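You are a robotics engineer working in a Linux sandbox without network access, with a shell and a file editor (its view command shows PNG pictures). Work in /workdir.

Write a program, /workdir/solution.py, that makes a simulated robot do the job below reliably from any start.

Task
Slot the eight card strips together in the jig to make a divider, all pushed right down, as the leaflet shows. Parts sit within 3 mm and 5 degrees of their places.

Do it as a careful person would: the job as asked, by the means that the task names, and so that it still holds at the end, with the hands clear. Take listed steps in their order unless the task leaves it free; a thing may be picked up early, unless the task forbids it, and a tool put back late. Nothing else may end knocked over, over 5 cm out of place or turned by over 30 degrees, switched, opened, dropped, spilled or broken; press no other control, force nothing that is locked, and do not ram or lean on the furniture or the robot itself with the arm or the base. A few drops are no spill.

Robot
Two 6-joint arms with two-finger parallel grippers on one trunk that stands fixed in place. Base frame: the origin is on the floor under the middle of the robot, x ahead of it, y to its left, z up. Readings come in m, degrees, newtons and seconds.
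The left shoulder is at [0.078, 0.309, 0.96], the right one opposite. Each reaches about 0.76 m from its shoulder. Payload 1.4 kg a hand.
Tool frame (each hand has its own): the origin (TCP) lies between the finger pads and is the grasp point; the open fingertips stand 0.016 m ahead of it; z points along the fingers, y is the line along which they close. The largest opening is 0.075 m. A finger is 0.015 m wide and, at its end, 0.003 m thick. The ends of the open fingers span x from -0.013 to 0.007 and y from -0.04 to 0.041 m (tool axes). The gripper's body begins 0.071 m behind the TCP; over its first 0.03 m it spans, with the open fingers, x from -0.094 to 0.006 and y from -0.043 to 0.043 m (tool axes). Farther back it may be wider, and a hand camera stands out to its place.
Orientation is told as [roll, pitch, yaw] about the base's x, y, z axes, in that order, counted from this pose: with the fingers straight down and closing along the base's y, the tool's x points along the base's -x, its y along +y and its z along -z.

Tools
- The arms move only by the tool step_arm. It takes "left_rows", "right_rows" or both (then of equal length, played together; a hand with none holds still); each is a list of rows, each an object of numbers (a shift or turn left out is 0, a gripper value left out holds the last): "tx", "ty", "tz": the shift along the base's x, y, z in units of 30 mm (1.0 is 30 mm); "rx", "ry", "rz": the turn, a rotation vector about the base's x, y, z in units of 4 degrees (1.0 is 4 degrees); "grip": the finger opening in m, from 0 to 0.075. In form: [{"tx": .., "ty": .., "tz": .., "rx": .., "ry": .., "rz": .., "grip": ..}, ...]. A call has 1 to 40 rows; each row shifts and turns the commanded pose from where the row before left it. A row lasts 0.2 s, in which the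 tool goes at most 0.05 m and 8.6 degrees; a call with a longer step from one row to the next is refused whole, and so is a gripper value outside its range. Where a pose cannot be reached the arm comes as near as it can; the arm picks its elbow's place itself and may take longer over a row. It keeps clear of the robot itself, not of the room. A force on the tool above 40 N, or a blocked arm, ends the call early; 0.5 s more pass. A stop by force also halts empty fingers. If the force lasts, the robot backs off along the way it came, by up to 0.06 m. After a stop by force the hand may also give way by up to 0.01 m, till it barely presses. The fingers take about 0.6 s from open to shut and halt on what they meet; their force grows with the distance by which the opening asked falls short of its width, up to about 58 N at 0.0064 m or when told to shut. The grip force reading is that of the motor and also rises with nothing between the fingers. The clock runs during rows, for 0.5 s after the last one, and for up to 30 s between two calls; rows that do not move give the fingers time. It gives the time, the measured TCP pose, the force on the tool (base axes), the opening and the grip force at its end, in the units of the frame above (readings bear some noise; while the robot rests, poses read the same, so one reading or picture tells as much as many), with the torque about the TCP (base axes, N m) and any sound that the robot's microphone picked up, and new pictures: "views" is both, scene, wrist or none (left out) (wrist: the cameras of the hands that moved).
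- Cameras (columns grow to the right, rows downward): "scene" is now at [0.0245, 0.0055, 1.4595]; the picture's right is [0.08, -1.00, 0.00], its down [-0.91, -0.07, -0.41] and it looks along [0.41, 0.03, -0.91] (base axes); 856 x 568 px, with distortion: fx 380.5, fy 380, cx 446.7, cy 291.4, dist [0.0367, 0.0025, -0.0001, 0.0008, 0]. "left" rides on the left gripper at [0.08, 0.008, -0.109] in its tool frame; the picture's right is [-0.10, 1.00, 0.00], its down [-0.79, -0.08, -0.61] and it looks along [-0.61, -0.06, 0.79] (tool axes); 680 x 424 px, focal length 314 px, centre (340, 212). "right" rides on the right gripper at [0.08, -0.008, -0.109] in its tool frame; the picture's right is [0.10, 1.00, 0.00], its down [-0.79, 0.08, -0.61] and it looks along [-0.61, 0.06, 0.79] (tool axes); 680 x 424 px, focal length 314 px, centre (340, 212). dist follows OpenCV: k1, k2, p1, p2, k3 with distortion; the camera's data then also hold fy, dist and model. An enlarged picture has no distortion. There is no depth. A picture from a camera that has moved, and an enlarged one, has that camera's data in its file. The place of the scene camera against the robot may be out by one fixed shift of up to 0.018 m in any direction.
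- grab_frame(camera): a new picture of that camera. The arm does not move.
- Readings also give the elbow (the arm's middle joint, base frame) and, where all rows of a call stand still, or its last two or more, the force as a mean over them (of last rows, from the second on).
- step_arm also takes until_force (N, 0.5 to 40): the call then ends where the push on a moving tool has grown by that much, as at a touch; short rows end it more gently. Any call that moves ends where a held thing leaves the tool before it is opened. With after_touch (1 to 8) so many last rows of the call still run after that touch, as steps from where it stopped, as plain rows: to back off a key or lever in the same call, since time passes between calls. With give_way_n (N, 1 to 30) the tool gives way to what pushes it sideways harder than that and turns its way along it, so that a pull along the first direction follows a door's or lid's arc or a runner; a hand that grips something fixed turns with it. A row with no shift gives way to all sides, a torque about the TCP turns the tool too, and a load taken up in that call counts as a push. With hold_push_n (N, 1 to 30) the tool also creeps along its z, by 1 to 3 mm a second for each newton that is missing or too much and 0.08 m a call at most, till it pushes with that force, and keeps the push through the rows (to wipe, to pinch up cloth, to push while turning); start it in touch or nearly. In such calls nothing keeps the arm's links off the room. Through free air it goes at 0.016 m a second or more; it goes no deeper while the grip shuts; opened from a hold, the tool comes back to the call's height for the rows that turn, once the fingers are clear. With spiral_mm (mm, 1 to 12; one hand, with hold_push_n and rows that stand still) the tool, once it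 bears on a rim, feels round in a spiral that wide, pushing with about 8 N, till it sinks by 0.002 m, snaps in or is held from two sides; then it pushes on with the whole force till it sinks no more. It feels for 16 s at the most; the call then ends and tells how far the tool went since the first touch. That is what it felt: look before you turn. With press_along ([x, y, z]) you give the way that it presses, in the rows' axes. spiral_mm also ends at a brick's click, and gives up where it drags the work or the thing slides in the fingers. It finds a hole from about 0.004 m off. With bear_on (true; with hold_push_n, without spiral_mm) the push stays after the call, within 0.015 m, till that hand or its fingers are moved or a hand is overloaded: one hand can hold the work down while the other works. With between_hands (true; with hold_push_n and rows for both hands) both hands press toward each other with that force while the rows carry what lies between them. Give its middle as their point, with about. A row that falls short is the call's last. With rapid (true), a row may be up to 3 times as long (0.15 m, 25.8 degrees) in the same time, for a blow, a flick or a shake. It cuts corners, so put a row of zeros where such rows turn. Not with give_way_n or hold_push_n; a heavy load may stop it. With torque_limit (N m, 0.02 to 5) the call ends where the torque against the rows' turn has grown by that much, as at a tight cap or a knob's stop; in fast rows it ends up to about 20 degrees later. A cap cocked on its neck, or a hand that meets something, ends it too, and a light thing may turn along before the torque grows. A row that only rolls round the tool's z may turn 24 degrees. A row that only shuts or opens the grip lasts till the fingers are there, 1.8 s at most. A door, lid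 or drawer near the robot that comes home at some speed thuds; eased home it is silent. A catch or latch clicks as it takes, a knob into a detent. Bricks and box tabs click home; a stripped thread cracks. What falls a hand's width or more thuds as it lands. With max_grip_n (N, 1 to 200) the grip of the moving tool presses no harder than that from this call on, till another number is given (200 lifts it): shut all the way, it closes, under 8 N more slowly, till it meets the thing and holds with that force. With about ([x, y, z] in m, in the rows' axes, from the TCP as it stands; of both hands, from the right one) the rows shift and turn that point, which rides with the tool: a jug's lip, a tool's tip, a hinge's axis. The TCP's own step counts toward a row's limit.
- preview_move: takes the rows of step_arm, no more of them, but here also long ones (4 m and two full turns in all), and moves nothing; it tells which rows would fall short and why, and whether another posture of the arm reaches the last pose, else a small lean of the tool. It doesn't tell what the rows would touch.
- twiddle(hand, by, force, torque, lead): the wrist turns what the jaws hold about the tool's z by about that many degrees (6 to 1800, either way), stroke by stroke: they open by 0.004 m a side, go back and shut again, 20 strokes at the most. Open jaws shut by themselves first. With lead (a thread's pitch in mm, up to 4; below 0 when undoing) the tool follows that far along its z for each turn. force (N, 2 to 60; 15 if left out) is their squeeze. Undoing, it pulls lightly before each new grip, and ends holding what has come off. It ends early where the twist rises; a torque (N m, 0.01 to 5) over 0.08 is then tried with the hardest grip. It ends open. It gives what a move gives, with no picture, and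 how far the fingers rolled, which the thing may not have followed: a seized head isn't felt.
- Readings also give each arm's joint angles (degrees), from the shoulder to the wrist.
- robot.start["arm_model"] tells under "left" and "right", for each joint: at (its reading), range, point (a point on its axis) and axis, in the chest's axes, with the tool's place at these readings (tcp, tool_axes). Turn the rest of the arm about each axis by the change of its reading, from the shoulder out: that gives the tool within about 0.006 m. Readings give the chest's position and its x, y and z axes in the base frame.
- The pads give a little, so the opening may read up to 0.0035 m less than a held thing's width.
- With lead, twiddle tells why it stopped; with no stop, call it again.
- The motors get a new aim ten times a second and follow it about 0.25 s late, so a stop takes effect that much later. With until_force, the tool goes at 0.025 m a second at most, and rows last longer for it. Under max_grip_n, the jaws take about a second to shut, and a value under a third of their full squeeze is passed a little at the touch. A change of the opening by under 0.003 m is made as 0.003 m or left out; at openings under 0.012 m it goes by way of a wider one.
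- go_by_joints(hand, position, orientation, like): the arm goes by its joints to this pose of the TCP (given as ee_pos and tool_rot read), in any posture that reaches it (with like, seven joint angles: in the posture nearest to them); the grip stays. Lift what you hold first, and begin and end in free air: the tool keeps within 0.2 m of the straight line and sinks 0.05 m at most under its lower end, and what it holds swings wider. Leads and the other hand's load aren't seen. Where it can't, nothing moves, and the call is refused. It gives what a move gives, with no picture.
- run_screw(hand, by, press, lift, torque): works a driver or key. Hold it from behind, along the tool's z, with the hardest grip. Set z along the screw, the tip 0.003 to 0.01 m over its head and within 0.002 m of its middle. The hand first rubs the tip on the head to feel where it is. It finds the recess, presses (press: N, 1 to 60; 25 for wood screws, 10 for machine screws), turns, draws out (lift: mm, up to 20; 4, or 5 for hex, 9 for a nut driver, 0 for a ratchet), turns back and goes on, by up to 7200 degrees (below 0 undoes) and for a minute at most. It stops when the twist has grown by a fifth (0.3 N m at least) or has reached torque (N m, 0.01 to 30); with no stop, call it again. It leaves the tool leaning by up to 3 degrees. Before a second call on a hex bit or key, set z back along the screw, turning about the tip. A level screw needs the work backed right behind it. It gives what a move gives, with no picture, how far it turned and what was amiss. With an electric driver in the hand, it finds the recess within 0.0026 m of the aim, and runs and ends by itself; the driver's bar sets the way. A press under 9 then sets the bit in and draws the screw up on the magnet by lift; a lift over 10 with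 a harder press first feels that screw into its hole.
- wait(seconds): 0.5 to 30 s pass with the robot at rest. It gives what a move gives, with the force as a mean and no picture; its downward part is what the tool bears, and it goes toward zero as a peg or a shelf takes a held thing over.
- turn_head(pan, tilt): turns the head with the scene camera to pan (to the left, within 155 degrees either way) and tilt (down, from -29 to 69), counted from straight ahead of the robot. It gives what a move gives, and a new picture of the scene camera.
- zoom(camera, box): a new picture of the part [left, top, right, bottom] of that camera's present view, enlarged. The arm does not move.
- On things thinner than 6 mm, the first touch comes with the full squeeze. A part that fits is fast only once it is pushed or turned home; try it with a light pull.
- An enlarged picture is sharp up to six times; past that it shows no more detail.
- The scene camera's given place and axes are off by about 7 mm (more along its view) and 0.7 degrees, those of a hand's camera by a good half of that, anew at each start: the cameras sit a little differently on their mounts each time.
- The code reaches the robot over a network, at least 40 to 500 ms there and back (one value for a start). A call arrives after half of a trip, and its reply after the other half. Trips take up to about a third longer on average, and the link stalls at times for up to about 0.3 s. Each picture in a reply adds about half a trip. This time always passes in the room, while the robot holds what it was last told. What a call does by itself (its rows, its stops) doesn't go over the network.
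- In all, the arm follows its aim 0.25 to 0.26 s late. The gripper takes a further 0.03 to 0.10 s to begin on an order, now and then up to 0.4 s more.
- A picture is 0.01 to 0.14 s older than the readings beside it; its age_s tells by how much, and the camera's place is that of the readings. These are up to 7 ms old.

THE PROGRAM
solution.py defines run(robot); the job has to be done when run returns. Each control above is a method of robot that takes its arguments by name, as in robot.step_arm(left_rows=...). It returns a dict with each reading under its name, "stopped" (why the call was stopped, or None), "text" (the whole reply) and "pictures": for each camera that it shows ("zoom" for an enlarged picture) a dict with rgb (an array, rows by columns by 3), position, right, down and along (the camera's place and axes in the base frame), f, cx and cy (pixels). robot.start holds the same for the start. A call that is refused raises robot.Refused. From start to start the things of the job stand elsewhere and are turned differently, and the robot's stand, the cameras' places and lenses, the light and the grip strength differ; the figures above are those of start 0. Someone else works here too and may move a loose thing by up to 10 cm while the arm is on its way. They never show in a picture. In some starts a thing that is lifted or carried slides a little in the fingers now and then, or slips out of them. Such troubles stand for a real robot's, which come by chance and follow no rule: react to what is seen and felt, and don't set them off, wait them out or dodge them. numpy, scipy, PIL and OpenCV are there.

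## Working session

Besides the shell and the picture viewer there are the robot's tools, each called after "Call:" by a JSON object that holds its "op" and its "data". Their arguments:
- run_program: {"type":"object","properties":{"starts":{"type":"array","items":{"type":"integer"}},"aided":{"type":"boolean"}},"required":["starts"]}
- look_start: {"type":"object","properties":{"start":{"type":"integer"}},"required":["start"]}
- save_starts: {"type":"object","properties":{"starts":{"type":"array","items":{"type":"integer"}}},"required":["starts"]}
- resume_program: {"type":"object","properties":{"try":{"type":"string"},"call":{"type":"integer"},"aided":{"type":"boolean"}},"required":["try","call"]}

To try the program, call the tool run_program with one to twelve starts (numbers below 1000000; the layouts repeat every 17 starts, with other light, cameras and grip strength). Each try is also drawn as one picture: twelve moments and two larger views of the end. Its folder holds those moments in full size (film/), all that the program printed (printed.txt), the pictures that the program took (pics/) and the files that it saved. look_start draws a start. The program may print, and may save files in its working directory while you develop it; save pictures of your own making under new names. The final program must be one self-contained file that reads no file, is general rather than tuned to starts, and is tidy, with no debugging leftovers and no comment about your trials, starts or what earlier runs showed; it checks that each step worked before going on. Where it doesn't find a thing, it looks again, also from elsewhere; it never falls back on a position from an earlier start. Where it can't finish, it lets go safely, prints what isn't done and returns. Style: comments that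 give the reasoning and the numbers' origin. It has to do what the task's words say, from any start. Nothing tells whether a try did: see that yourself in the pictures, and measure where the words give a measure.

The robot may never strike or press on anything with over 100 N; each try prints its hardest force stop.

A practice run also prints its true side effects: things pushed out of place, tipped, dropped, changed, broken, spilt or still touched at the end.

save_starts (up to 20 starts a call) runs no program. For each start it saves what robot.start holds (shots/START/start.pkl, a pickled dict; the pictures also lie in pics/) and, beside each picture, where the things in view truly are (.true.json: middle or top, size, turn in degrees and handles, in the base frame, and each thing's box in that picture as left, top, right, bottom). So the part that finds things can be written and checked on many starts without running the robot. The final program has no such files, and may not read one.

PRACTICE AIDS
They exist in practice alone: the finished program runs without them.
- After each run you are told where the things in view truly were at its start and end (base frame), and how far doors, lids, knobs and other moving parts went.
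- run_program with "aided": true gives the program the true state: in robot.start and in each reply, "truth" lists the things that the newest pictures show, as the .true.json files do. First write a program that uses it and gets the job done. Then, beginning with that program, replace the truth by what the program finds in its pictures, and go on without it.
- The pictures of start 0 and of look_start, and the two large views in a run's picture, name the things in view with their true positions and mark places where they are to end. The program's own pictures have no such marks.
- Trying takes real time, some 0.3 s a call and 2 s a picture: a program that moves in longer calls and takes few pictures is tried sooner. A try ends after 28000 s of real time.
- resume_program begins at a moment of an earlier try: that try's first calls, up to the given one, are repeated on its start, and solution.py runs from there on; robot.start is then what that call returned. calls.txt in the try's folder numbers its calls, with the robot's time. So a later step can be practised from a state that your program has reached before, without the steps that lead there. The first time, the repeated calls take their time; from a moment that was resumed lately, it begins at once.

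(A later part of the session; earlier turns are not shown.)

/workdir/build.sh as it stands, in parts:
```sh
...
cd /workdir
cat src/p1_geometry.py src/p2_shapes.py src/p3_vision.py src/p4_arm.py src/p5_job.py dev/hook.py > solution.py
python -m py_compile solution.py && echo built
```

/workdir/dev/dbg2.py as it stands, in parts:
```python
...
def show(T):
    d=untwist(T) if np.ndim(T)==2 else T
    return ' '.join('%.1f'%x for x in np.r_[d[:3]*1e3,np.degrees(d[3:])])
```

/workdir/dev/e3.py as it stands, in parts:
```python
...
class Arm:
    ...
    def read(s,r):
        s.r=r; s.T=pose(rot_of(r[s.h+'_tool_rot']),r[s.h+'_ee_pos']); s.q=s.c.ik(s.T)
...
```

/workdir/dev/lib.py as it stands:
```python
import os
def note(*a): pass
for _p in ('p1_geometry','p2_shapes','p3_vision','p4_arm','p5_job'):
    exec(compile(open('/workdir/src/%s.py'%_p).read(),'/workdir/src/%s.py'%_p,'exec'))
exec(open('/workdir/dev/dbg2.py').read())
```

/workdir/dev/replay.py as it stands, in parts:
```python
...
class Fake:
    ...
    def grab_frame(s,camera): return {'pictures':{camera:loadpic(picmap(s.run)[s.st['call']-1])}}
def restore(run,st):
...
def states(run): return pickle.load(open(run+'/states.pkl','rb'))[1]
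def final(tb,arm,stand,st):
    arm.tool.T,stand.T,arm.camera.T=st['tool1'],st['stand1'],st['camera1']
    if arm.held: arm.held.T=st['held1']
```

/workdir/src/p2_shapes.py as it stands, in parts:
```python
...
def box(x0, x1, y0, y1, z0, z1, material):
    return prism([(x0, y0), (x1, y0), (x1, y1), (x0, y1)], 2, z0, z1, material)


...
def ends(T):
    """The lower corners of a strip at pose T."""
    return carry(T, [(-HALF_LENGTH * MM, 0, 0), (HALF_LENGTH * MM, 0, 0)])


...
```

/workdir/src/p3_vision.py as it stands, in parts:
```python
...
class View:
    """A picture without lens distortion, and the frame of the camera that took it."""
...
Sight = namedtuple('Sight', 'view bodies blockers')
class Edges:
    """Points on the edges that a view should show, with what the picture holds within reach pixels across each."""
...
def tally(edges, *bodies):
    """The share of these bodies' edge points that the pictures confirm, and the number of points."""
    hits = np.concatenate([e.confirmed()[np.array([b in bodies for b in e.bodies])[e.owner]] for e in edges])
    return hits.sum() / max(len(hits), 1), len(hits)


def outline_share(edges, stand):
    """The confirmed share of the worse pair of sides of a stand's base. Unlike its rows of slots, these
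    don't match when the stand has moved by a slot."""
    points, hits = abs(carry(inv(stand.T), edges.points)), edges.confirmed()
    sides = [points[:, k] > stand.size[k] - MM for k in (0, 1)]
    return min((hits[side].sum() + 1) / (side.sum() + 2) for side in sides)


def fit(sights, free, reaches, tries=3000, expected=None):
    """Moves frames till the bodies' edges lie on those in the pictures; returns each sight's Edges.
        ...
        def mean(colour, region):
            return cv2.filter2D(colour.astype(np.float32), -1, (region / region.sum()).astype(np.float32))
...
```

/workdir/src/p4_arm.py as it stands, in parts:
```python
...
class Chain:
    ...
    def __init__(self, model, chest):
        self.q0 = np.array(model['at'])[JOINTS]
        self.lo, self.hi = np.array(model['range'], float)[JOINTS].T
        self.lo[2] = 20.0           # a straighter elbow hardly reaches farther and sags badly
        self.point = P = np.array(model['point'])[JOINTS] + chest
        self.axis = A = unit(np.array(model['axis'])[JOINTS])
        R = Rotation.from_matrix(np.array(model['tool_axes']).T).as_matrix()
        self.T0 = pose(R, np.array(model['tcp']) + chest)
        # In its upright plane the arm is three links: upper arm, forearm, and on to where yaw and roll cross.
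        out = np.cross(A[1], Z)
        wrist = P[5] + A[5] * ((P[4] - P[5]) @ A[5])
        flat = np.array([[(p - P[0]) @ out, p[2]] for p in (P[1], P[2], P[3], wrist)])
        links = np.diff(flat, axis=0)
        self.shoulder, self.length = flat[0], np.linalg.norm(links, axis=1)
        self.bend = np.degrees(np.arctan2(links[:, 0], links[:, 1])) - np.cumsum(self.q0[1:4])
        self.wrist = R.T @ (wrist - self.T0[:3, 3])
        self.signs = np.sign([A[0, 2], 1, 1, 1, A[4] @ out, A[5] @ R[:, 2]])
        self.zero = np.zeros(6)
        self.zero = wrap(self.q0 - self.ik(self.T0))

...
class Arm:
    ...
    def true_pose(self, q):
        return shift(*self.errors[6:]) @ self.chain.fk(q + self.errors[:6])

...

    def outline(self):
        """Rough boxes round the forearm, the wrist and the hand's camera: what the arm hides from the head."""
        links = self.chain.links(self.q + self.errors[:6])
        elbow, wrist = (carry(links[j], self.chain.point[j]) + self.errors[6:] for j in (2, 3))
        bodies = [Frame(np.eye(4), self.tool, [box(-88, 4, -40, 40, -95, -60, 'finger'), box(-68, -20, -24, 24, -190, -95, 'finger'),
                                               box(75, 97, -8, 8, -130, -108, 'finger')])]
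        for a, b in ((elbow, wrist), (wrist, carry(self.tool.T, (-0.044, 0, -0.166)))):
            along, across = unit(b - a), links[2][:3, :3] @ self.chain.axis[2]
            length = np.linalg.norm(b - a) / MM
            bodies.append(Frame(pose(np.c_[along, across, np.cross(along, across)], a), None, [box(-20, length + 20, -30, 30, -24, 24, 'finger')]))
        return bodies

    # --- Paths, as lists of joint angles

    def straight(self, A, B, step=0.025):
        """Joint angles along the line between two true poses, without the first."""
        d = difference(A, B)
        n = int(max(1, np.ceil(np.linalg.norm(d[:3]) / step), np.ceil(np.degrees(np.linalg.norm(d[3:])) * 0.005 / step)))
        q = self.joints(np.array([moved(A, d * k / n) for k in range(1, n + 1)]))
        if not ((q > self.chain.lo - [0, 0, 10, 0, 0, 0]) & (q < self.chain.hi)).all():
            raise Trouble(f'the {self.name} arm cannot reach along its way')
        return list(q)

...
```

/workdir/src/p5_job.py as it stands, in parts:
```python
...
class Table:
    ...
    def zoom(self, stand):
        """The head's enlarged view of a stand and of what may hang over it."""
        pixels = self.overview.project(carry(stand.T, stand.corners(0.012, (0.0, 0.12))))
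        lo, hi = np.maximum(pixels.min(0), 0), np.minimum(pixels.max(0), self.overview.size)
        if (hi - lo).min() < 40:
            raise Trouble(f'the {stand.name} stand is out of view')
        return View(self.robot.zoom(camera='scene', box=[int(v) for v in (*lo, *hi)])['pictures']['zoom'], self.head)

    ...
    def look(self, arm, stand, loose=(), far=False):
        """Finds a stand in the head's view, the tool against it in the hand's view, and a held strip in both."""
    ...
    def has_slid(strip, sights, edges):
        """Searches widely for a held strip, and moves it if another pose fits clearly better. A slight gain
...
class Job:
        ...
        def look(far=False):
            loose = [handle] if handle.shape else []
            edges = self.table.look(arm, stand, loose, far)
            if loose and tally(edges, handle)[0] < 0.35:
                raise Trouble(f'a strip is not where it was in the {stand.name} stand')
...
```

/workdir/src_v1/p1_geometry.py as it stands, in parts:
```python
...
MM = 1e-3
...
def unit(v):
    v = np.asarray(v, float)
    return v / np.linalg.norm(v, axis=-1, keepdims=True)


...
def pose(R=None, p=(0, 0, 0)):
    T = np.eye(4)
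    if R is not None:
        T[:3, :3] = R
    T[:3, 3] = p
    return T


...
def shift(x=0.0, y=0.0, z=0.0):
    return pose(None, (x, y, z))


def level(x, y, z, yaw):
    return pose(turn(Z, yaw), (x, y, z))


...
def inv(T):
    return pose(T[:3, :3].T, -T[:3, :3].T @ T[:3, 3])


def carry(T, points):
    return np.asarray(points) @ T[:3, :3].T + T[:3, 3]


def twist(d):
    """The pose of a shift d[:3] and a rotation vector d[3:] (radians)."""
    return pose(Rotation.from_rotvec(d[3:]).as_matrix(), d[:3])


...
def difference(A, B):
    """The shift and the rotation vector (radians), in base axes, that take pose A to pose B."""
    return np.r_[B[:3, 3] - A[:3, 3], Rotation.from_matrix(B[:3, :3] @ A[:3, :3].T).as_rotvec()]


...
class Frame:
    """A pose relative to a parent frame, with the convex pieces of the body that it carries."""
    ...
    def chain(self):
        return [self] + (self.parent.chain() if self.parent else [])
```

View /workdir/view/a.jpg

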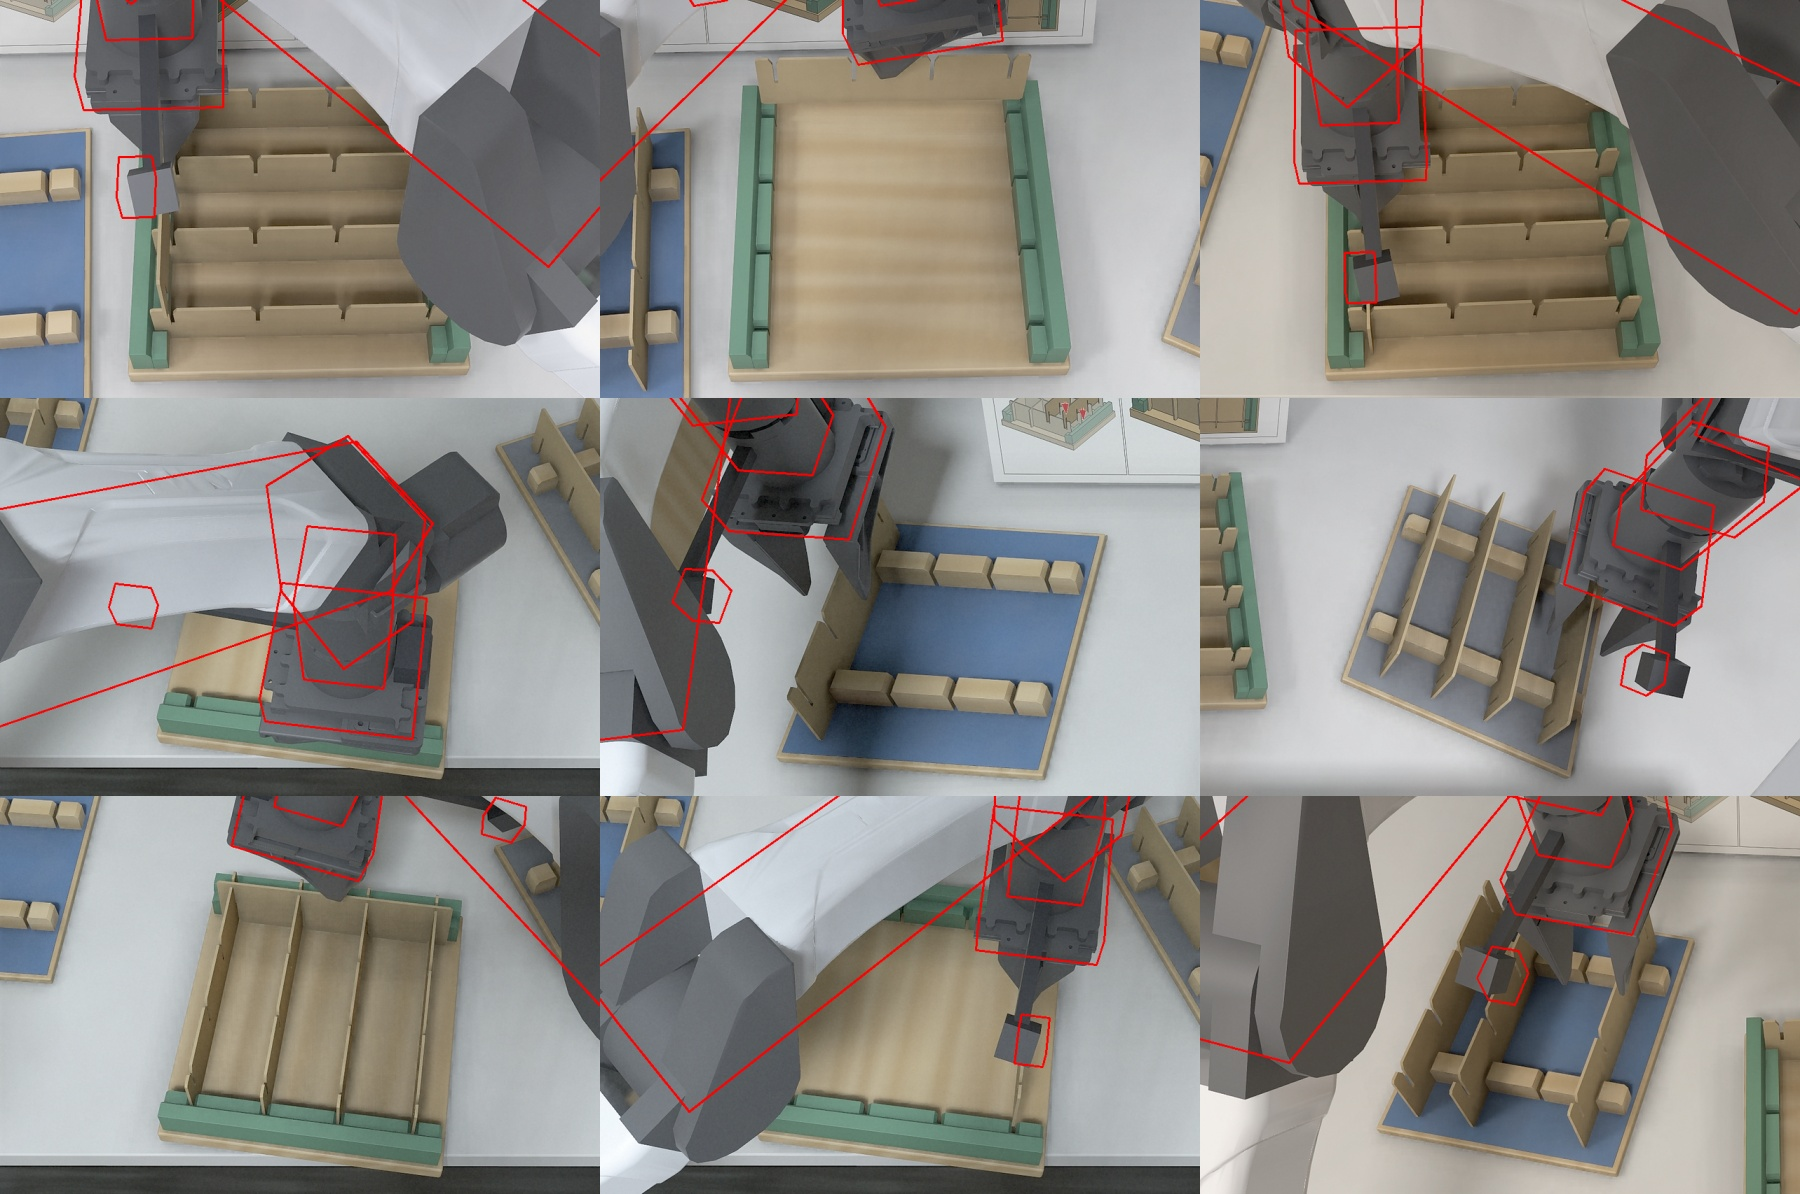

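```bash
cd /workdir; python - <<'EOF'
p='src/p4_arm.py'; s=open(p).read()
i=s.index('    def outline(self):'); j=s.index('    # --- Paths, as lists')
s=s[:i]+'''    def outline(self):
        """Rough boxes round the links, the gripper and its camera: what the arm hides from the head."""
        links = self.chain.links(self.q + self.errors[:6])
        shoulder, elbow, wrist = (carry(links[j], self.chain.point[j]) + self.errors[6:] for j in (1, 2, 3))
        side = self.camera.T[1, 3] / MM
        bodies = [Frame(np.eye(4), self.tool, [box(-90, 6, -42, 42, -95, -58, 'finger'), box(-72, -16, -28, 28, -190, -95, 'finger'),
                                               box(70, 100, side - 14, side + 14, -135, -105, 'finger'),
                                               box(-16, 70, side / 2 - 8, side / 2 + 8, -135, -115, 'finger')])]
        # Each link: its ends, how far it stands out beyond the second, and its half thickness (mm).
        for a, b, beyond, r in ((shoulder, elbow, 42, 42), (elbow, wrist, 70, 26), (wrist, carry(self.tool.T, (-0.044, 0, -0.166)), 20, 26)):
            along = unit(b - a)
            up = unit(np.cross(along, links[2][:3, :3] @ self.chain.axis[2]))
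            shape = [box(-r, np.linalg.norm(b - a) / MM + beyond, -r - 5, r + 5, -r, r, 'finger')]
            bodies.append(Frame(pose(np.c_[along, np.cross(up, along), up], a), None, shape))
        return bodies

'''+s[j:]
s=s.replace('''        self.lo[2] = 20.0           # a straighter elbow hardly reaches farther and sags badly
''','''        # A straighter elbow hardly reaches farther, and a wrist near its end may stay degrees short of its aim.
        self.lo[2], self.hi[3] = 23.0, 80.0
''')
s=s.replace("(q > self.chain.lo - [0, 0, 10, 0, 0, 0]) & (q < self.chain.hi)","(q > self.chain.lo - [0, 0, 13, 0, 0, 0]) & (q < self.chain.hi + [0, 0, 0, 8, 0, 0])")
open(p,'w').write(s)
EOF
cat > dev/t_eval.py <<'EOF'
exec(open('dev/replay.py').read())
if len(sys.argv)>2: exec(open(sys.argv[2]).read())
runs=['runs/013_start2','runs/013_start5','runs/013_start8','runs/013_start4']
L=[(r,s) for r in runs for s in states(r)[:(50 if r[-1]=='5' else 99)] if 'tool1' in s]
rng=np.random.default_rng(0); mode=sys.argv[1]; P=lambda a,q=(0,5,25,50): np.percentile(a,q)
def sights(tb,arm,stand,run,st):
    hand=View(Fake(run,st).grab_frame(arm.name)['pictures'][arm.name],arm.camera); head=tb.zoom(stand); carried=arm.fingers+([arm.held] if arm.held else []); others=[s for s in tb.stands.values() if s is not stand]
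    return [Sight(hand,stand.bodies()+carried,[arm.palm]+others),Sight(head,stand.bodies()+carried,arm.outline()+others)]
if mode=='share':
    R=[];W=[];H=[];O=[]
    for run,st in L[::2]:
        tb,arm,stand,loose,far=restore(run,st); final(tb,arm,stand,st); S=sights(tb,arm,stand,run,st); e=[Edges(s) for s in S]
        R.append([tally([x],*stand.bodies())[0] for x in e]+[outline_share(e[1],stand)])
        if arm.held: H.append([v for x in e for v in tally([x],arm.held)])
        if loose: O.append(tally(e,*loose)[0])
        a=rng.uniform(0,6.3); d=rng.uniform(.02,.1); pitch=.055 if stand.name=='jig' else .044
        stand.T=stand.T@(level(d*np.cos(a),d*np.sin(a),0,rng.normal()*3) if rng.random()<.5 else shift(y=pitch*rng.choice([-1,1])))
        x=fit([Sight(S[1].view,stand.bodies(),S[1].blockers+arm.fingers)],{stand:STAND_DOUBT},(30,8))[0]
        if np.linalg.norm(stand.T[:3,3]-st['stand1'][:3,3])>.005: W.append([tally([x],*stand.bodies())[0],outline_share(x,stand)])
    R,W,H=map(np.array,(R,W,H)); print('hand',P(R[:,0]),'head',P(R[:,1]),'outline',P(R[:,2])); print('wrong head',P(W[:,0],(50,75,95,100)),'outline',P(W[:,1],(50,75,95,100)))
    print('held hand',P(H[:,0]),P(H[:,1]),'head',P(H[:,2]),P(H[:,3]),'loose',P(O))
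if mode=='slide':
    R=[]
    for run,st in [x for x in L if x[1]['held']][::2]:
        tb,arm,stand,loose,far=restore(run,st); final(tb,arm,stand,st); T=arm.held.T; S=sights(tb,arm,stand,run,st); row=[]
        for k in(0,1):
            d=np.array([rng.normal()*.004,0,rng.normal()*.004,0,np.radians(rng.normal()*4),0])*k
            arm.held.T=T@shift(z=.048)@twist(d)@shift(z=-.048); before=abs(ends(inv(T)@arm.held.T)-ends(np.eye(4))).max()*1e3
            e=fit(S,{arm.held:HELD_DOUBT},(10,6,4),0); slid=tb.has_slid(arm.held,S,e); m=abs(ends(inv(T)@arm.held.T)-ends(np.eye(4))).max(0)*1e3
            row+=[before,slid,m[0],m[2]]
        R.append(row)
    R=np.array(R); print(len(R),'false slid',R[:,1].sum(),'err x',P(R[:,2],(50,90,100)),'z',P(R[:,3],(50,90,100)))
    print('perturbed',P(R[:,4],(10,50,90)),'found',R[:,5].mean(),'err x',P(R[:,6],(50,75,90,100)),'z',P(R[:,7],(50,75,90,100)),'bad',((R[:,6]>2.5)|(R[:,7]>3)).mean())
if mode=='look':
    R=[]; k=float(os.environ.get('K',0))
    for run,st in L[int(os.environ.get('I',0))::3]:
        tb,arm,stand,loose,far=restore(run,st); t=time.process_time()
        arm.errors=arm.errors+np.r_[rng.normal(size=6)*k*.5,rng.normal(size=3)*k*.003]; arm.tool.T=arm.true_pose(arm.q); d0=difference(st['tool1'],arm.tool.T)
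        try: tb.look(arm,stand,loose,far or k>0); d=difference(st['tool1'],arm.tool.T)
        except Trouble as x: d=np.ones(6); print(x)
        R.append([np.linalg.norm(d0[:3])*1e3,np.linalg.norm(d[:3])*1e3,time.process_time()-t])
        if R[-1][1]>2.5: print(run,st['n'],show(d0),'->',show(d))
    R=np.array(R); print(len(R),'start',P(R[:,0],(50,90,100)),'end',P(R[:,1],(50,90,100)),'cpu',R[:,2].mean())
EOF
time (python dev/t_eval.py share & python dev/t_eval.py slide; wait)
```

```text
hand [0.55 0.6  0.72 0.77] head [0.44 0.59 0.71 0.79] outline [0.5  0.52 0.57 0.62]
wrong head [0.38 0.5  0.61 0.77] outline [0.02 0.07 0.5  0.61]
held hand [0.58 0.68 0.76 0.84] [40. 41. 51. 57.] head [0.25 0.3  0.53 0.68] [12. 14. 24. 70.] loose [0.45 0.47 0.59 0.65]
62 false slid 0.0 err x [0.05 0.2  0.47] z [0.12 0.37 0.79]
perturbed [ 4.06  8.18 14.75] found 0.20967741935483872 err x [ 2.79  6.38  9.   19.8 ] z [ 3.49  7.2  10.66 17.95] bad 0.6935483870967742
real	0m44.522s
user	1m19.375s
sys	0m0.478s
```

```bash
cd /workdir; ls; wc -l src/*; cat build.sh; cat src/p1_geometry.py src/p2_shapes.py
```

```text
__pycache__
build.sh
dev
pics
runs
shots
solution.py
src
src_v1
start0
view
  102 src/p1_geometry.py
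  143 src/p2_shapes.py
  295 src/p3_vision.py
  252 src/p4_arm.py
  495 src/p5_job.py
 1287 total
#!/bin/bash
cd /workdir
cat src/p1_geometry.py src/p2_shapes.py src/p3_vision.py src/p4_arm.py src/p5_job.py dev/hook.py > solution.py
python -m py_compile solution.py && echo built
"""Slots eight card strips together in a jig to make a divider.

The strips with their slots up go into the jig's rails first, then those with their slots down go
across them. The arms know their own pose only to a centimetre and some degrees, and a slot's mouth
forgives under 3 mm, so each grip and each entry is lined up by sight: solid models of the jig, the
racks, the strips and the fingers are fitted to the edges in the head's and the hand's pictures.

Poses are 4 x 4 matrices in metres in the base frame; angles are in degrees; shapes are given in mm.
"""
from collections import namedtuple
from itertools import product

import cv2
import numpy as np
from scipy.ndimage import gaussian_filter1d
from scipy.spatial.transform import Rotation

MM = 1e-3
X, Y, Z = np.eye(3)


class Trouble(Exception):
    """A step has not worked; the text says what was seen or felt."""


# ---------------------------------------------------------------------------------------------------
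# Poses
# ---------------------------------------------------------------------------------------------------

def unit(v):
    v = np.asarray(v, float)
    return v / np.linalg.norm(v, axis=-1, keepdims=True)


def wrap(degrees):
    return (degrees + 180.0) % 360.0 - 180.0


def pose(R=None, p=(0, 0, 0)):
    T = np.eye(4)
    if R is not None:
        T[:3, :3] = R
    T[:3, 3] = p
    return T


def turn(axis, degrees):
    return Rotation.from_rotvec(axis * np.radians(degrees)).as_matrix()


def shift(x=0.0, y=0.0, z=0.0):
    return pose(None, (x, y, z))


def level(x, y, z, yaw):
    return pose(turn(Z, yaw), (x, y, z))


def yaw_of(T):
    return np.degrees(np.arctan2(T[1, 0], T[0, 0]))


def inv(T):
    return pose(T[:3, :3].T, -T[:3, :3].T @ T[:3, 3])


def carry(T, points):
    return np.asarray(points) @ T[:3, :3].T + T[:3, 3]


def twist(d):
    """The pose of a shift d[:3] and a rotation vector d[3:] (radians)."""
    return pose(Rotation.from_rotvec(d[3:]).as_matrix(), d[:3])


def untwist(T):
    return np.r_[T[:3, 3], Rotation.from_matrix(T[:3, :3]).as_rotvec()]


def difference(A, B):
    """The shift and the rotation vector (radians), in base axes, that take pose A to pose B."""
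    return np.r_[B[:3, 3] - A[:3, 3], Rotation.from_matrix(B[:3, :3] @ A[:3, :3].T).as_rotvec()]


def moved(T, d):
    """Pose T after such a difference."""
    return pose(Rotation.from_rotvec(d[3:]).as_matrix() @ T[:3, :3], T[:3, 3] + d[:3])


class Frame:
    """A pose relative to a parent frame, with the convex pieces of the body that it carries."""

    def __init__(self, T, parent=None, shape=()):
        self.T, self.parent, self.shape = np.array(T, float), parent, shape

    def world(self):
        return self.T if self.parent is None else self.parent.world() @ self.T

    def chain(self):
        return [self] + (self.parent.chain() if self.parent else [])


# ---------------------------------------------------------------------------------------------------
# Shapes and colours, measured in the cameras' pictures
# ---------------------------------------------------------------------------------------------------

TABLE = 0.74                                # height of the table top
COLOURS = dict(table=(200, 196, 190), wood=(170, 126, 72), card=(160, 122, 72), green=(58, 104, 68),
               blue=(48, 74, 116), grey=(92, 92, 96), finger=(62, 61, 60))
SLOTS = (-82.5, -27.5, 27.5, 82.5)          # along a strip, and along the jig's rails
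RACK_SLOTS = (-66.0, -22.0, 22.0, 66.0)
HALF_LENGTH, HEIGHT, SLOT_DEPTH = 95.5, 55.7, 28.7      # of a strip
PLATE, RAIL_TOP = 18.0, 46.0                # the jig's floor and the top of its rails over the table
RACK_FLOOR, RACK_TOP = 8.7, 29.0            # where strips stand in a rack, and the top of its combs
JIG_SIZE, RACK_SIZE = (113.7, 107.5), (109.7, 94.7)     # half sizes of the bases


class Piece:
    """A convex solid between two polygons with matching corners (mm)."""

    def __init__(self, first, second, material):
        n = len(first)
        self.vertices = V = np.vstack([first, second]) * MM
        ring = [(i, (i + 1) % n) for i in range(n)]
        self.edges = np.array(ring + [(a + n, b + n) for a, b in ring] + [(i, i + n) for i in range(n)])
        a, b, c = V[np.array([(a, b, a + n) for a, b in ring] + [(0, 1, 2), (n, n + 1, n + 2)]).T]
        normals = unit(np.cross(b - a, c - a))
        self.normals = normals * np.sign(((a - V.mean(0)) * normals).sum(1))[:, None]
        self.offsets = (self.normals * a).sum(1)
        self.material = list(COLOURS).index(material)


def prism(outline, axis, lo, hi, material):
    return Piece(*(np.insert(np.array(outline, float), axis, h, 1) for h in (lo, hi)), material)


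def box(x0, x1, y0, y1, z0, z1, material):
    return prism([(x0, y0), (x1, y0), (x1, y1), (x0, y1)], 2, z0, z1, material)


def comb(slots, gap, end, root, top, bevel, end_bevel=None):
    """Outlines of the teeth between slots of half width gap; a bevel is (width, height)."""
    outlines = []
    for a, b in zip([-end] + [s + gap for s in slots], [s - gap for s in slots] + [end]):
        (wa, ha), (wb, hb) = (end_bevel if end_bevel and abs(side) == end else bevel for side in (a, b))
        outlines.append([(a, root), (b, root), (b, top - hb), (b - wb, top), (a + wa, top), (a, top - ha)])
    return outlines


def jig_shape():
    """Origin on the table under the middle; x runs from rail to rail, as the lower strips do."""
    x, y = JIG_SIZE
    pieces = [box(-x, x, -y, y, 0, PLATE, 'wood')]
    for s in (-1, 1):
        wall = [(96 * s, PLATE), (110 * s, PLATE), (110 * s, RAIL_TOP), (99 * s, RAIL_TOP), (96 * s, 40.2)]
        pieces.append(prism(wall, 1, -103.8, 103.8, 'green'))
        pieces += [prism(tooth, 0, 86.5 * s, 96 * s, 'green') for tooth in comb(SLOTS, 1.7, 103.8, PLATE, 40, (2.15, 4.2))]
    return pieces


def rack_shape(felt):
    """Origin on the table under the middle; x runs along the strips."""
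    x, y = RACK_SIZE
    pieces = [box(-x, x, -y, y, 0, 7.8, 'wood'), box(3.6 - x, x - 3.6, 3.6 - y, y - 3.6, 6.8, 8.1, felt)]
    for middle in (-55, 55):
        pieces += [prism(tooth, 0, middle - 8.1, middle + 8.1, 'wood') for tooth in comb(RACK_SLOTS, 1.83, 88, 7.8, RACK_TOP, (2, 6.5))]
    return pieces


def strip_shape(slots_up):
    """Origin at the middle of the lower edge; x runs along the strip, y through it."""
    root, x = HEIGHT - SLOT_DEPTH, HALF_LENGTH
    outlines = [[(-x, root), (x, root), (x, 1), (x - 1, 0), (1 - x, 0), (-x, 1)]]
    outlines += comb(SLOTS, 1.6, x, root, HEIGHT, (2.3, 6.3), (1.2, 2.3))
    return [prism([(u, z if slots_up else HEIGHT - z) for u, z in o], 1, -1.13, 1.13, 'card') for o in outlines]


def finger_shape(side):
    """A finger in the tool's axes with its pad on y = 0, from cuts across it: (z, back x, outer y)."""
    cuts = [(12.4, -2.8, 2.1), (2, -15.2, 4.2), (-10, -25.1, 5.9), (-24, -36.2, 11.1), (-44, -44, 19.7), (-54, -52, 23.5)]
    outlines = []
    for z, back, outer in cuts:
        inner = (0.11 - 0.0417 * z) * side      # the pads lean together towards the tips
        outlines.append([(back, inner, z), (7.9, inner, z), (7.9, outer * side, z), (back, outer * side, z)])
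    return [Piece(a, b, 'finger') for a, b in zip(outlines, outlines[1:])]


LOWER, UPPER = 'lower', 'upper'
STRIP_SHAPES = {LOWER: strip_shape(True), UPPER: strip_shape(False)}


class Strip(Frame):
    def __init__(self, kind, T, parent):
        super().__init__(T, parent, STRIP_SHAPES[kind])
        self.kind = kind


def ends(T):
    """The lower corners of a strip at pose T."""
    return carry(T, [(-HALF_LENGTH * MM, 0, 0), (HALF_LENGTH * MM, 0, 0)])


class Seat:
    """A place for a strip in a stand, and the strip that is in it.

    gates are the heights (mm) over the seat at which a strip that is off its line meets something.
    """

    def __init__(self, stand, kind, T, gates):
        self.stand, self.kind, self.T, self.gates, self.strip = stand, kind, T, gates, None

    def world(self):
        return self.stand.T @ self.T

    def fill(self):
        self.strip = Strip(self.kind, self.T, self.stand)

    def miss(self, strip):
        """How far the lower corners of a strip are from their places: along, across and up."""
        corners = ends(inv(self.world()) @ strip.world())
        return corners[corners[:, 0].argsort()] - ends(np.eye(4))


class Stand(Frame):
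    """The jig, or the rack with felt of that colour. The blue one holds the strips with their slots up."""

    def __init__(self, name, T):
        super().__init__(T, None, jig_shape() if name == 'jig' else rack_shape(name))
        self.name, self.size = name, np.array(JIG_SIZE if name == 'jig' else RACK_SIZE) * MM
        if name == 'jig':
            self.seats = [Seat(self, LOWER, level(0, s * MM, PLATE * MM, 0), [RAIL_TOP - PLATE]) for s in SLOTS]
            self.seats += [Seat(self, UPPER, level(s * MM, 0, PLATE * MM, 90), [HEIGHT, HEIGHT - SLOT_DEPTH]) for s in SLOTS]
        else:
            kind = LOWER if name == 'blue' else UPPER
            self.seats = [Seat(self, kind, shift(0, s * MM, RACK_FLOOR * MM), [RACK_TOP - RACK_FLOOR]) for s in RACK_SLOTS]

    def filled(self):
        return [seat for seat in self.seats if seat.strip]

    def bodies(self):
        return [self] + [seat.strip for seat in self.filled()]

    def corners(self, margin=0.0, heights=(0.0,)):
        x, y = self.size + margin
        return np.array([(a * x, b * y, z) for z in heights for a, b in ((-1, -1), (1, -1), (1, 1), (-1, 1))])
```

```bash
cd /workdir; cat src/p3_vision.py
```

```text
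# ---------------------------------------------------------------------------------------------------
# Fitting the shapes to the edges in pictures
# ---------------------------------------------------------------------------------------------------

DARK = 25.0     # added before the logarithm, so that the grain of dark faces doesn't pass for edges


def camera_pose(picture):
    axes = np.array([picture['right'], picture['down'], picture['along']], float).T
    return pose(Rotation.from_matrix(axes).as_matrix(), picture['position'])


class View:
    """A picture without lens distortion, and the frame of the camera that took it."""

    def __init__(self, picture, camera):
        rgb = np.asarray(picture['rgb'])
        self.f, centre = picture['f'], np.array([picture['cx'], picture['cy']], float)
        if picture.get('dist') is not None:
            K = np.array([[self.f, 0, centre[0]], [0, picture.get('fy', self.f), centre[1]], [0, 0, 1]])
            square = K.copy()
            square[1, 1] = self.f
            rgb = cv2.undistort(rgb, K, np.array(picture['dist']), None, square)
        self.centre = centre - 0.5      # the cameras count from a pixel's corner, arrays from its middle
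        self.rgb, self.camera = rgb, camera
        self.size = np.array(rgb.shape[1::-1])
        self.log = np.log(rgb.astype(np.float32) + DARK)

    def pixels(self, points):
        """Where points in the camera's own axes show."""
        return self.f * points[..., :2] / np.maximum(points[..., 2:], 1e-3) + self.centre

    def project(self, points):
        return self.pixels(carry(inv(self.camera.world()), points))

    def cast(self, bodies, pixels):
        """The depth, material, face normal and body that the ray of each pixel meets."""
        to_camera = inv(self.camera.world())
        rays = np.c_[(pixels - self.centre) / self.f, np.ones(len(pixels))]
        depth, material = np.full(len(rays), 9.0), np.zeros(len(rays), int)
        normal, owner = np.tile(Z, (len(rays), 1)), np.full(len(rays), -1)
        u, v = pixels.T
        for k, body in enumerate(bodies):
            W = body.world()
            T = to_camera @ W
            for piece in body.shape:
                corners = self.pixels(carry(T, piece.vertices))
                lo, hi = corners.min(0), corners.max(0)
                near = np.flatnonzero((u >= lo[0]) & (u <= hi[0]) & (v >= lo[1]) & (v <= hi[1]))
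                if not len(near):
                    continue
                n = piece.normals @ T[:3, :3].T
                slope = rays[near] @ n.T + 1e-12
                t = (piece.offsets + n @ T[:3, 3]) / slope
                entries = np.where(slope < 0, t, -9)
                face, enter = entries.argmax(1), entries.max(1)
                hit = (enter < np.where(slope > 0, t, 9).min(1)) & (enter > 0) & (enter < depth[near])
                i = near[hit]
                depth[i], material[i], owner[i] = enter[hit], piece.material, k
                normal[i] = piece.normals[face[hit]] @ W[:3, :3].T
        return depth, material, normal, owner


def expected_colour(material, normal):
    """Log colour of faces. The light comes from above: upright ones show 0.58 as bright as level ones."""
    shade = 0.58 + 0.42 * np.clip(normal[:, 2], -0.3, 1)
    return np.log(np.array(list(COLOURS.values()), float)[material] * shade[:, None] + DARK)


# A view, the bodies whose edges are looked for in it, and those that only hide them.
Sight = namedtuple('Sight', 'view bodies blockers')


class Edges:
    """Points on the edges that a view should show, with what the picture holds within reach pixels across each."""

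    def __init__(self, sight, reach=3, spacing=7.0):
        self.view, self.bodies, self.reach = sight.view, list(sight.bodies), reach
        points, owner, tangent = self.sample(spacing)
        pixel, across = self.view.pixels(points), tangent @ np.array([[0.0, 1.0], [-1.0, 0.0]])
        solids = self.bodies + list(sight.blockers)

        # An edge shows where its own body lies on one side, nothing in front, and the two faces differ.
        (d0, m0, n0, o0), (d1, m1, n1, o1) = (self.view.cast(solids, pixel + s * across) for s in (-0.25, 0.25))
        depth = points[:, 2]
        own = ((abs(d0 - depth) < 1.5 * MM) & (o0 == owner)) | ((abs(d1 - depth) < 1.5 * MM) & (o1 == owner))
        keep = own & (np.minimum(d0, d1) > depth - 2.5 * MM) & ((m0 != m1) | ((n0 * n1).sum(1) < 0.99))
        points, owner, tangent, pixel, across = (a[keep] for a in (points, owner, tangent, pixel, across))

        # A face under two pixels wide blurs away, so the colours are those a little off the edge.
        before, after = (expected_colour(*self.view.cast(solids, pixel + s * across)[1:3]) for s in (-1.3, 1.3))
        keep = np.linalg.norm(after - before, axis=1) > 0.3
        self.owner, self.pixel, self.across = owner[keep], pixel[keep], across[keep]
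        self.points = carry(self.view.camera.world(), points[keep])
        self.peak, self.place = self.respond(tangent[keep], (after - before)[keep])

    def sample(self, spacing):
        """Points along all edges of the bodies (camera axes), evenly spaced in the picture."""
        to_camera = inv(self.view.camera.world())
        ends = [carry(to_camera @ b.world(), np.vstack([p.vertices[p.edges] for p in b.shape])) for b in self.bodies]
        owner, ends = np.repeat(np.arange(len(ends)), [len(e) for e in ends]), np.vstack(ends)
        ahead = ends[:, :, 2].max(1) > 0.04
        for a in (0, 1):    # cut edges off 3 cm before the camera
            near = ahead & (ends[:, a, 2] < 0.03)
            p, q = ends[near, a], ends[near, 1 - a]
            ends[near, a] = p + (q - p) * ((0.03 - p[:, 2]) / (q[:, 2] - p[:, 2]))[:, None]
        span = np.diff(self.view.pixels(ends), axis=1)[:, 0]
        length = np.linalg.norm(span, axis=1)
        count = np.where(ahead & (length > 4), np.ceil(length / spacing), 0).astype(int)
        edge = np.repeat(np.arange(len(ends)), count)
        s = (np.arange(len(edge)) - np.repeat(np.cumsum(count) - count, count) + 0.5) / count[edge]
        a, b = ends[edge, 0], ends[edge, 1]
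        points = a + (b - a) * (s * a[:, 2] / (s * a[:, 2] + (1 - s) * b[:, 2]))[:, None]
        pixel = self.view.pixels(points)
        inside = ((pixel > 3) & (pixel < self.view.size - 4)).all(1)
        edge = edge[inside]
        return points[inside], owner[edge], span[edge] / length[edge, None]

    def respond(self, tangent, step):
        """The strength (0 to 1) and the exact place of each colour step of the expected kind."""
        offsets = np.arange(-self.reach - 2, self.reach + 3, dtype=np.float32)
        if not len(step):
            return np.zeros((2, 0, len(offsets) - 4), np.float32)
        line = self.pixel[:, None] + offsets[None, :, None] * self.across[:, None]
        profile = sum(cv2.remap(self.view.log, (line + k * tangent[:, None]).astype(np.float32), None, cv2.INTER_LINEAR,
                                borderMode=cv2.BORDER_REPLICATE) for k in (-1.5, 0, 1.5)) / 3
        slope = gaussian_filter1d(profile, 0.9, axis=1, order=1)
        contrast = np.linalg.norm(step, axis=1, keepdims=True)
        way = (step / contrast).astype(np.float32)[:, None]
        along = (slope * way).sum(2)
        # Shading changes all channels alike and is forgiven; a step of the wrong hue is not.
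        rest = (slope - along[..., None] * way)[:, 2:-2]
        hue = np.linalg.norm(rest - rest.mean(2, keepdims=True), axis=2)
        left, mid, right = along[:, 1:-3], along[:, 2:-2], along[:, 3:-1]
        is_peak = (mid > left) & (mid >= right) & (mid > 0.02)
        strength = np.tanh(mid / (0.04 + 0.05 * contrast)) ** 2 * np.exp(-(hue / (0.3 * abs(mid) + 0.01)) ** 2)
        fraction = 0.5 * (left - right) / np.minimum(left - 2 * mid + right, -1e-6)
        return np.where(is_peak, strength, 0).astype(np.float32), offsets[2:-2] + np.where(is_peak, fraction, 0)

    def jacobian(self, frames):
        """Pixels across each edge for each of the frames' six small motions in their own axes."""
        C = self.view.camera.world()
        p = carry(inv(C), self.points)
        gradient = np.c_[self.across, -(self.across * p[:, :2]).sum(1) / p[:, 2]] * (self.view.f / p[:, 2:]) @ C[:3, :3].T
        columns = []
        for frame in frames:
            share = np.array([frame in b.chain() for b in self.bodies], float)[self.owner] - (frame in self.view.camera.chain())
            W = frame.world()
            local = gradient @ W[:3, :3]
            columns.append(np.c_[local, np.cross(carry(inv(W), self.points), local)] * share[:, None])
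        return np.hstack(columns)

    def match(self, offset, blur):
        """For points moved across by offset: the weight, place and best strength of the steps near them."""
        w = self.peak * np.exp(-0.5 * ((self.place - offset[:, None]) / blur) ** 2)
        total = w.sum(1)
        return total / (total + 0.15), (w * self.place).sum(1) / (total + 1e-9), w.max(1, initial=0)

    def confirmed(self):
        return self.match(np.zeros(len(self.owner)), 1.2)[2] > 0.2


def tally(edges, *bodies):
    """The share of these bodies' edge points that the pictures confirm, and the number of points."""
    hits = np.concatenate([e.confirmed()[np.array([b in bodies for b in e.bodies])[e.owner]] for e in edges])
    return hits.sum() / max(len(hits), 1), len(hits)


def outline_share(edges, stand):
    """The confirmed share of the worse pair of sides of a stand's base. Unlike its rows of slots, these
    don't match when the stand has moved by a slot."""
    points, hits = abs(carry(inv(stand.T), edges.points)), edges.confirmed()
    sides = [points[:, k] > stand.size[k] - MM for k in (0, 1)]
    return min((hits[side].sum() + 1) / (side.sum() + 2) for side in sides)


def fit(sights, free, reaches, tries=3000, expected=None):
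    """Moves frames till the bodies' edges lie on those in the pictures; returns each sight's Edges.

    free maps each frame to how far off it may be: six standard deviations in its own axes (mm, degrees).
    They count from where it is now, or from its pose in expected. reaches tells for each round how many
    pixels it looks across; with tries, the first round begins with a search.
    """
    frames, start = list(free), [(expected or {}).get(f, f.T) for f in free]
    sd = np.concatenate([np.r_[np.array(s[:3]) * MM, np.radians(s[3:])] for s in free.values()]) + 1e-9
    for stage, reach in enumerate(reaches):
        wide = stage == 0 and tries
        edges = [Edges(sight, reach, 10.0 if wide else 6.0) for sight in sights]
        J = [e.jacobian(frames) * sd for e in edges]
        gone = np.concatenate([untwist(inv(s) @ f.T) for s, f in zip(start, frames)]) / sd
        guesses = [0 * gone] + (search(edges, J, gone, tries) if wide else [])
        blurs = (3, 2.5, 2, 1.5, 1.5, 1.2, 1.2) if reach > 5 else (1.5, 1.2, 1, 0.8, 0.8)
        _, x = max((refine(edges, J, gone, x, blurs) for x in guesses), key=lambda result: result[0])
        for frame, d in zip(frames, (x * sd).reshape(-1, 6)):
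            frame.T = frame.T @ twist(d)
    return [Edges(sight) for sight in sights]


def refine(edges, J, gone, x, blurs):
    """Weighted least squares from the guess x (standard deviations) on ever sharper edges: score and result."""
    for blur in blurs:
        H, g, score = np.eye(len(x)), -gone, -((gone + x) ** 2).sum()
        for e, j in zip(edges, J):
            weight, place, best = e.match(j @ x, blur)
            weight = weight * 0.3 / blur ** 2       # neighbours on an edge err alike, so each counts for less
            H, g, score = H + j.T @ (j * weight[:, None]), g + j.T @ (weight * place), score + best.sum()
        x = np.linalg.solve(H, g)
    return score, x


def search(edges, J, gone, tries):
    """Random search from blurred to sharp edges; returns the three best distinct guesses."""
    rng, reach = np.random.default_rng(0), edges[0].reach
    peak, J = np.vstack([e.peak for e in edges]), np.vstack(J).astype(np.float32)
    if not len(J):
        return []
    pick = rng.permutation(len(J))[:500]
    share, peak, J = len(J) / len(pick), peak[pick], J[pick]
    rows, gap = np.arange(len(J))[:, None] * (2 * reach + 3), np.arange(2 * reach + 1)
    metric = J.T @ J / len(J)       # the mean square of pixels that a change of the guess makes
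    x = np.vstack([0 * gone, rng.normal(size=(tries, len(gone))) - gone])
    for blur in np.geomspace(max(reach / 6, 2.5), 1.5, 5):
        kernel = np.exp(-0.5 * ((gap[:, None] - gap) / blur) ** 2).astype(np.float32)
        table = np.pad(np.tanh(1.5 * peak @ kernel), ((0, 0), (1, 1))).ravel()
        index = np.clip((J @ x.T.astype(np.float32) + reach + 1.5).astype(int), 0, 2 * reach + 2)
        score = table[index + rows].sum(0) * share - ((x + gone) ** 2).sum(1)
        best = []
        for i in np.argsort(-score)[:300]:
            if len(best) < 10 and all((x[i] - b) @ metric @ (x[i] - b) > 0.5 * blur ** 2 for b in best):
                best.append(x[i])
        spread = np.linalg.cholesky(np.linalg.inv(metric * len(gone) / (2.5 * blur ** 2) + 4 * np.eye(len(gone))))
        around = np.repeat(best, tries // 20, 0)
        x = np.vstack([best, around + rng.normal(size=around.shape) @ spread.T])
    return best[:3]


# ---------------------------------------------------------------------------------------------------
# Finding the jig and the racks anywhere on the table, by their colours
# ---------------------------------------------------------------------------------------------------

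CELL = 5 * MM
MAP_X, MAP_Y = np.arange(0.05, 0.9, CELL), np.arange(-0.75, 0.75, CELL)    # all that the arms can reach


def colour_maps(view):
    """Maps of the table from above, at half the stands' height: how far each cell shows each colour."""
    x, y = np.meshgrid(MAP_X, MAP_Y, indexing='ij')
    pixel = view.project(np.stack([x, y, np.full(x.shape, TABLE + 0.025)], -1)).astype(np.float32)
    rgb = np.log(cv2.remap(cv2.GaussianBlur(view.rgb, (0, 0), 0.8), pixel, None, cv2.INTER_LINEAR) + 8.0)
    # The table is the brightest large thing before the robot; its colour takes the camera's cast out.
    middle = rgb[(abs(x - 0.47) < 0.12) & (abs(y) < 0.5)]
    r, g, b = np.moveaxis(rgb - np.median(middle[middle.sum(1) > np.percentile(middle.sum(1), 65)], axis=0), -1, 0)

    def over(value, lo, hi):
        return np.clip((value - lo) / (hi - lo), 0, 1)
    neutral = 1 - over(np.maximum(abs(r - b), abs(g - r)), 0.12, 0.25)
    return dict(wood=over(r - b, 0.25, 0.45) * over(r - g, 0.0, 0.1), green=over(g - np.maximum(r, b), 0.08, 0.2),
                blue=over(b - r, 0.2, 0.4) * over(b - g, 0.05, 0.15), grey=neutral * over(-g, 0.55, 0.75),
                table=neutral * over(g, -0.75, -0.45))


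def likely_places(maps, name, count=3):
    """The places (x, y, yaw) where the colours look most like the jig or like the rack with that felt."""
    size = JIG_SIZE if name == 'jig' else RACK_SIZE
    grid = np.arange(-0.2, 0.201, CELL) / MM
    scores, yaws = [], np.arange(0, 180, 5)
    for yaw in yaws:
        u, v = abs(np.stack(np.meshgrid(grid, grid, indexing='ij'), -1) @ turn(Z, yaw)[:2, :2]).transpose(2, 0, 1)
        beyond = np.maximum(u - size[0], v - size[1])

        def mean(colour, region):
            return cv2.filter2D(colour.astype(np.float32), -1, (region / region.sum()).astype(np.float32))
        score = 0.7 * mean(maps['table'], (beyond > 10) & (beyond < 30))
        if name == 'jig':
            score += mean(maps['green'], (u > 85) & (beyond < 0)) + 0.5 * mean(maps['wood'] - maps['green'], (u < 75) & (beyond < 0))
        else:
            # Strips hide much of the felt, so a quarter of each colour is enough.
            felt, wood = mean(maps[name], beyond < 0), mean(maps['wood'], beyond < 0)
            score += felt + wood + 2 * np.minimum(np.minimum(felt, wood), 0.25) - 3 * mean(maps['green'], beyond < 0)
        scores.append(score)
    best, which = np.max(scores, 0), np.argmax(scores, 0)
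    places = []
    for _ in range(count):
        i, j = np.unravel_index(best.argmax(), best.shape)
        places.append((MAP_X[i], MAP_Y[j], yaws[which[i, j]]))
        best[np.hypot(MAP_X[:, None] - MAP_X[i], MAP_Y - MAP_Y[j]) < 0.1] = -9
    return places




def front_edge(maps, T):
    """The x of the table's edge before a place on it. The maps lie 25 mm higher, where it shows 1 cm nearer."""
    covered = (maps['table'] + maps['wood'] + maps['green'])[:, abs(MAP_Y - T[1, 3]) < 0.3].clip(0, 1).mean(1)
    return MAP_X[(covered < 0.35) & (MAP_X < T[0, 3] - 0.08)].max(initial=MAP_X[0]) + 0.01
```

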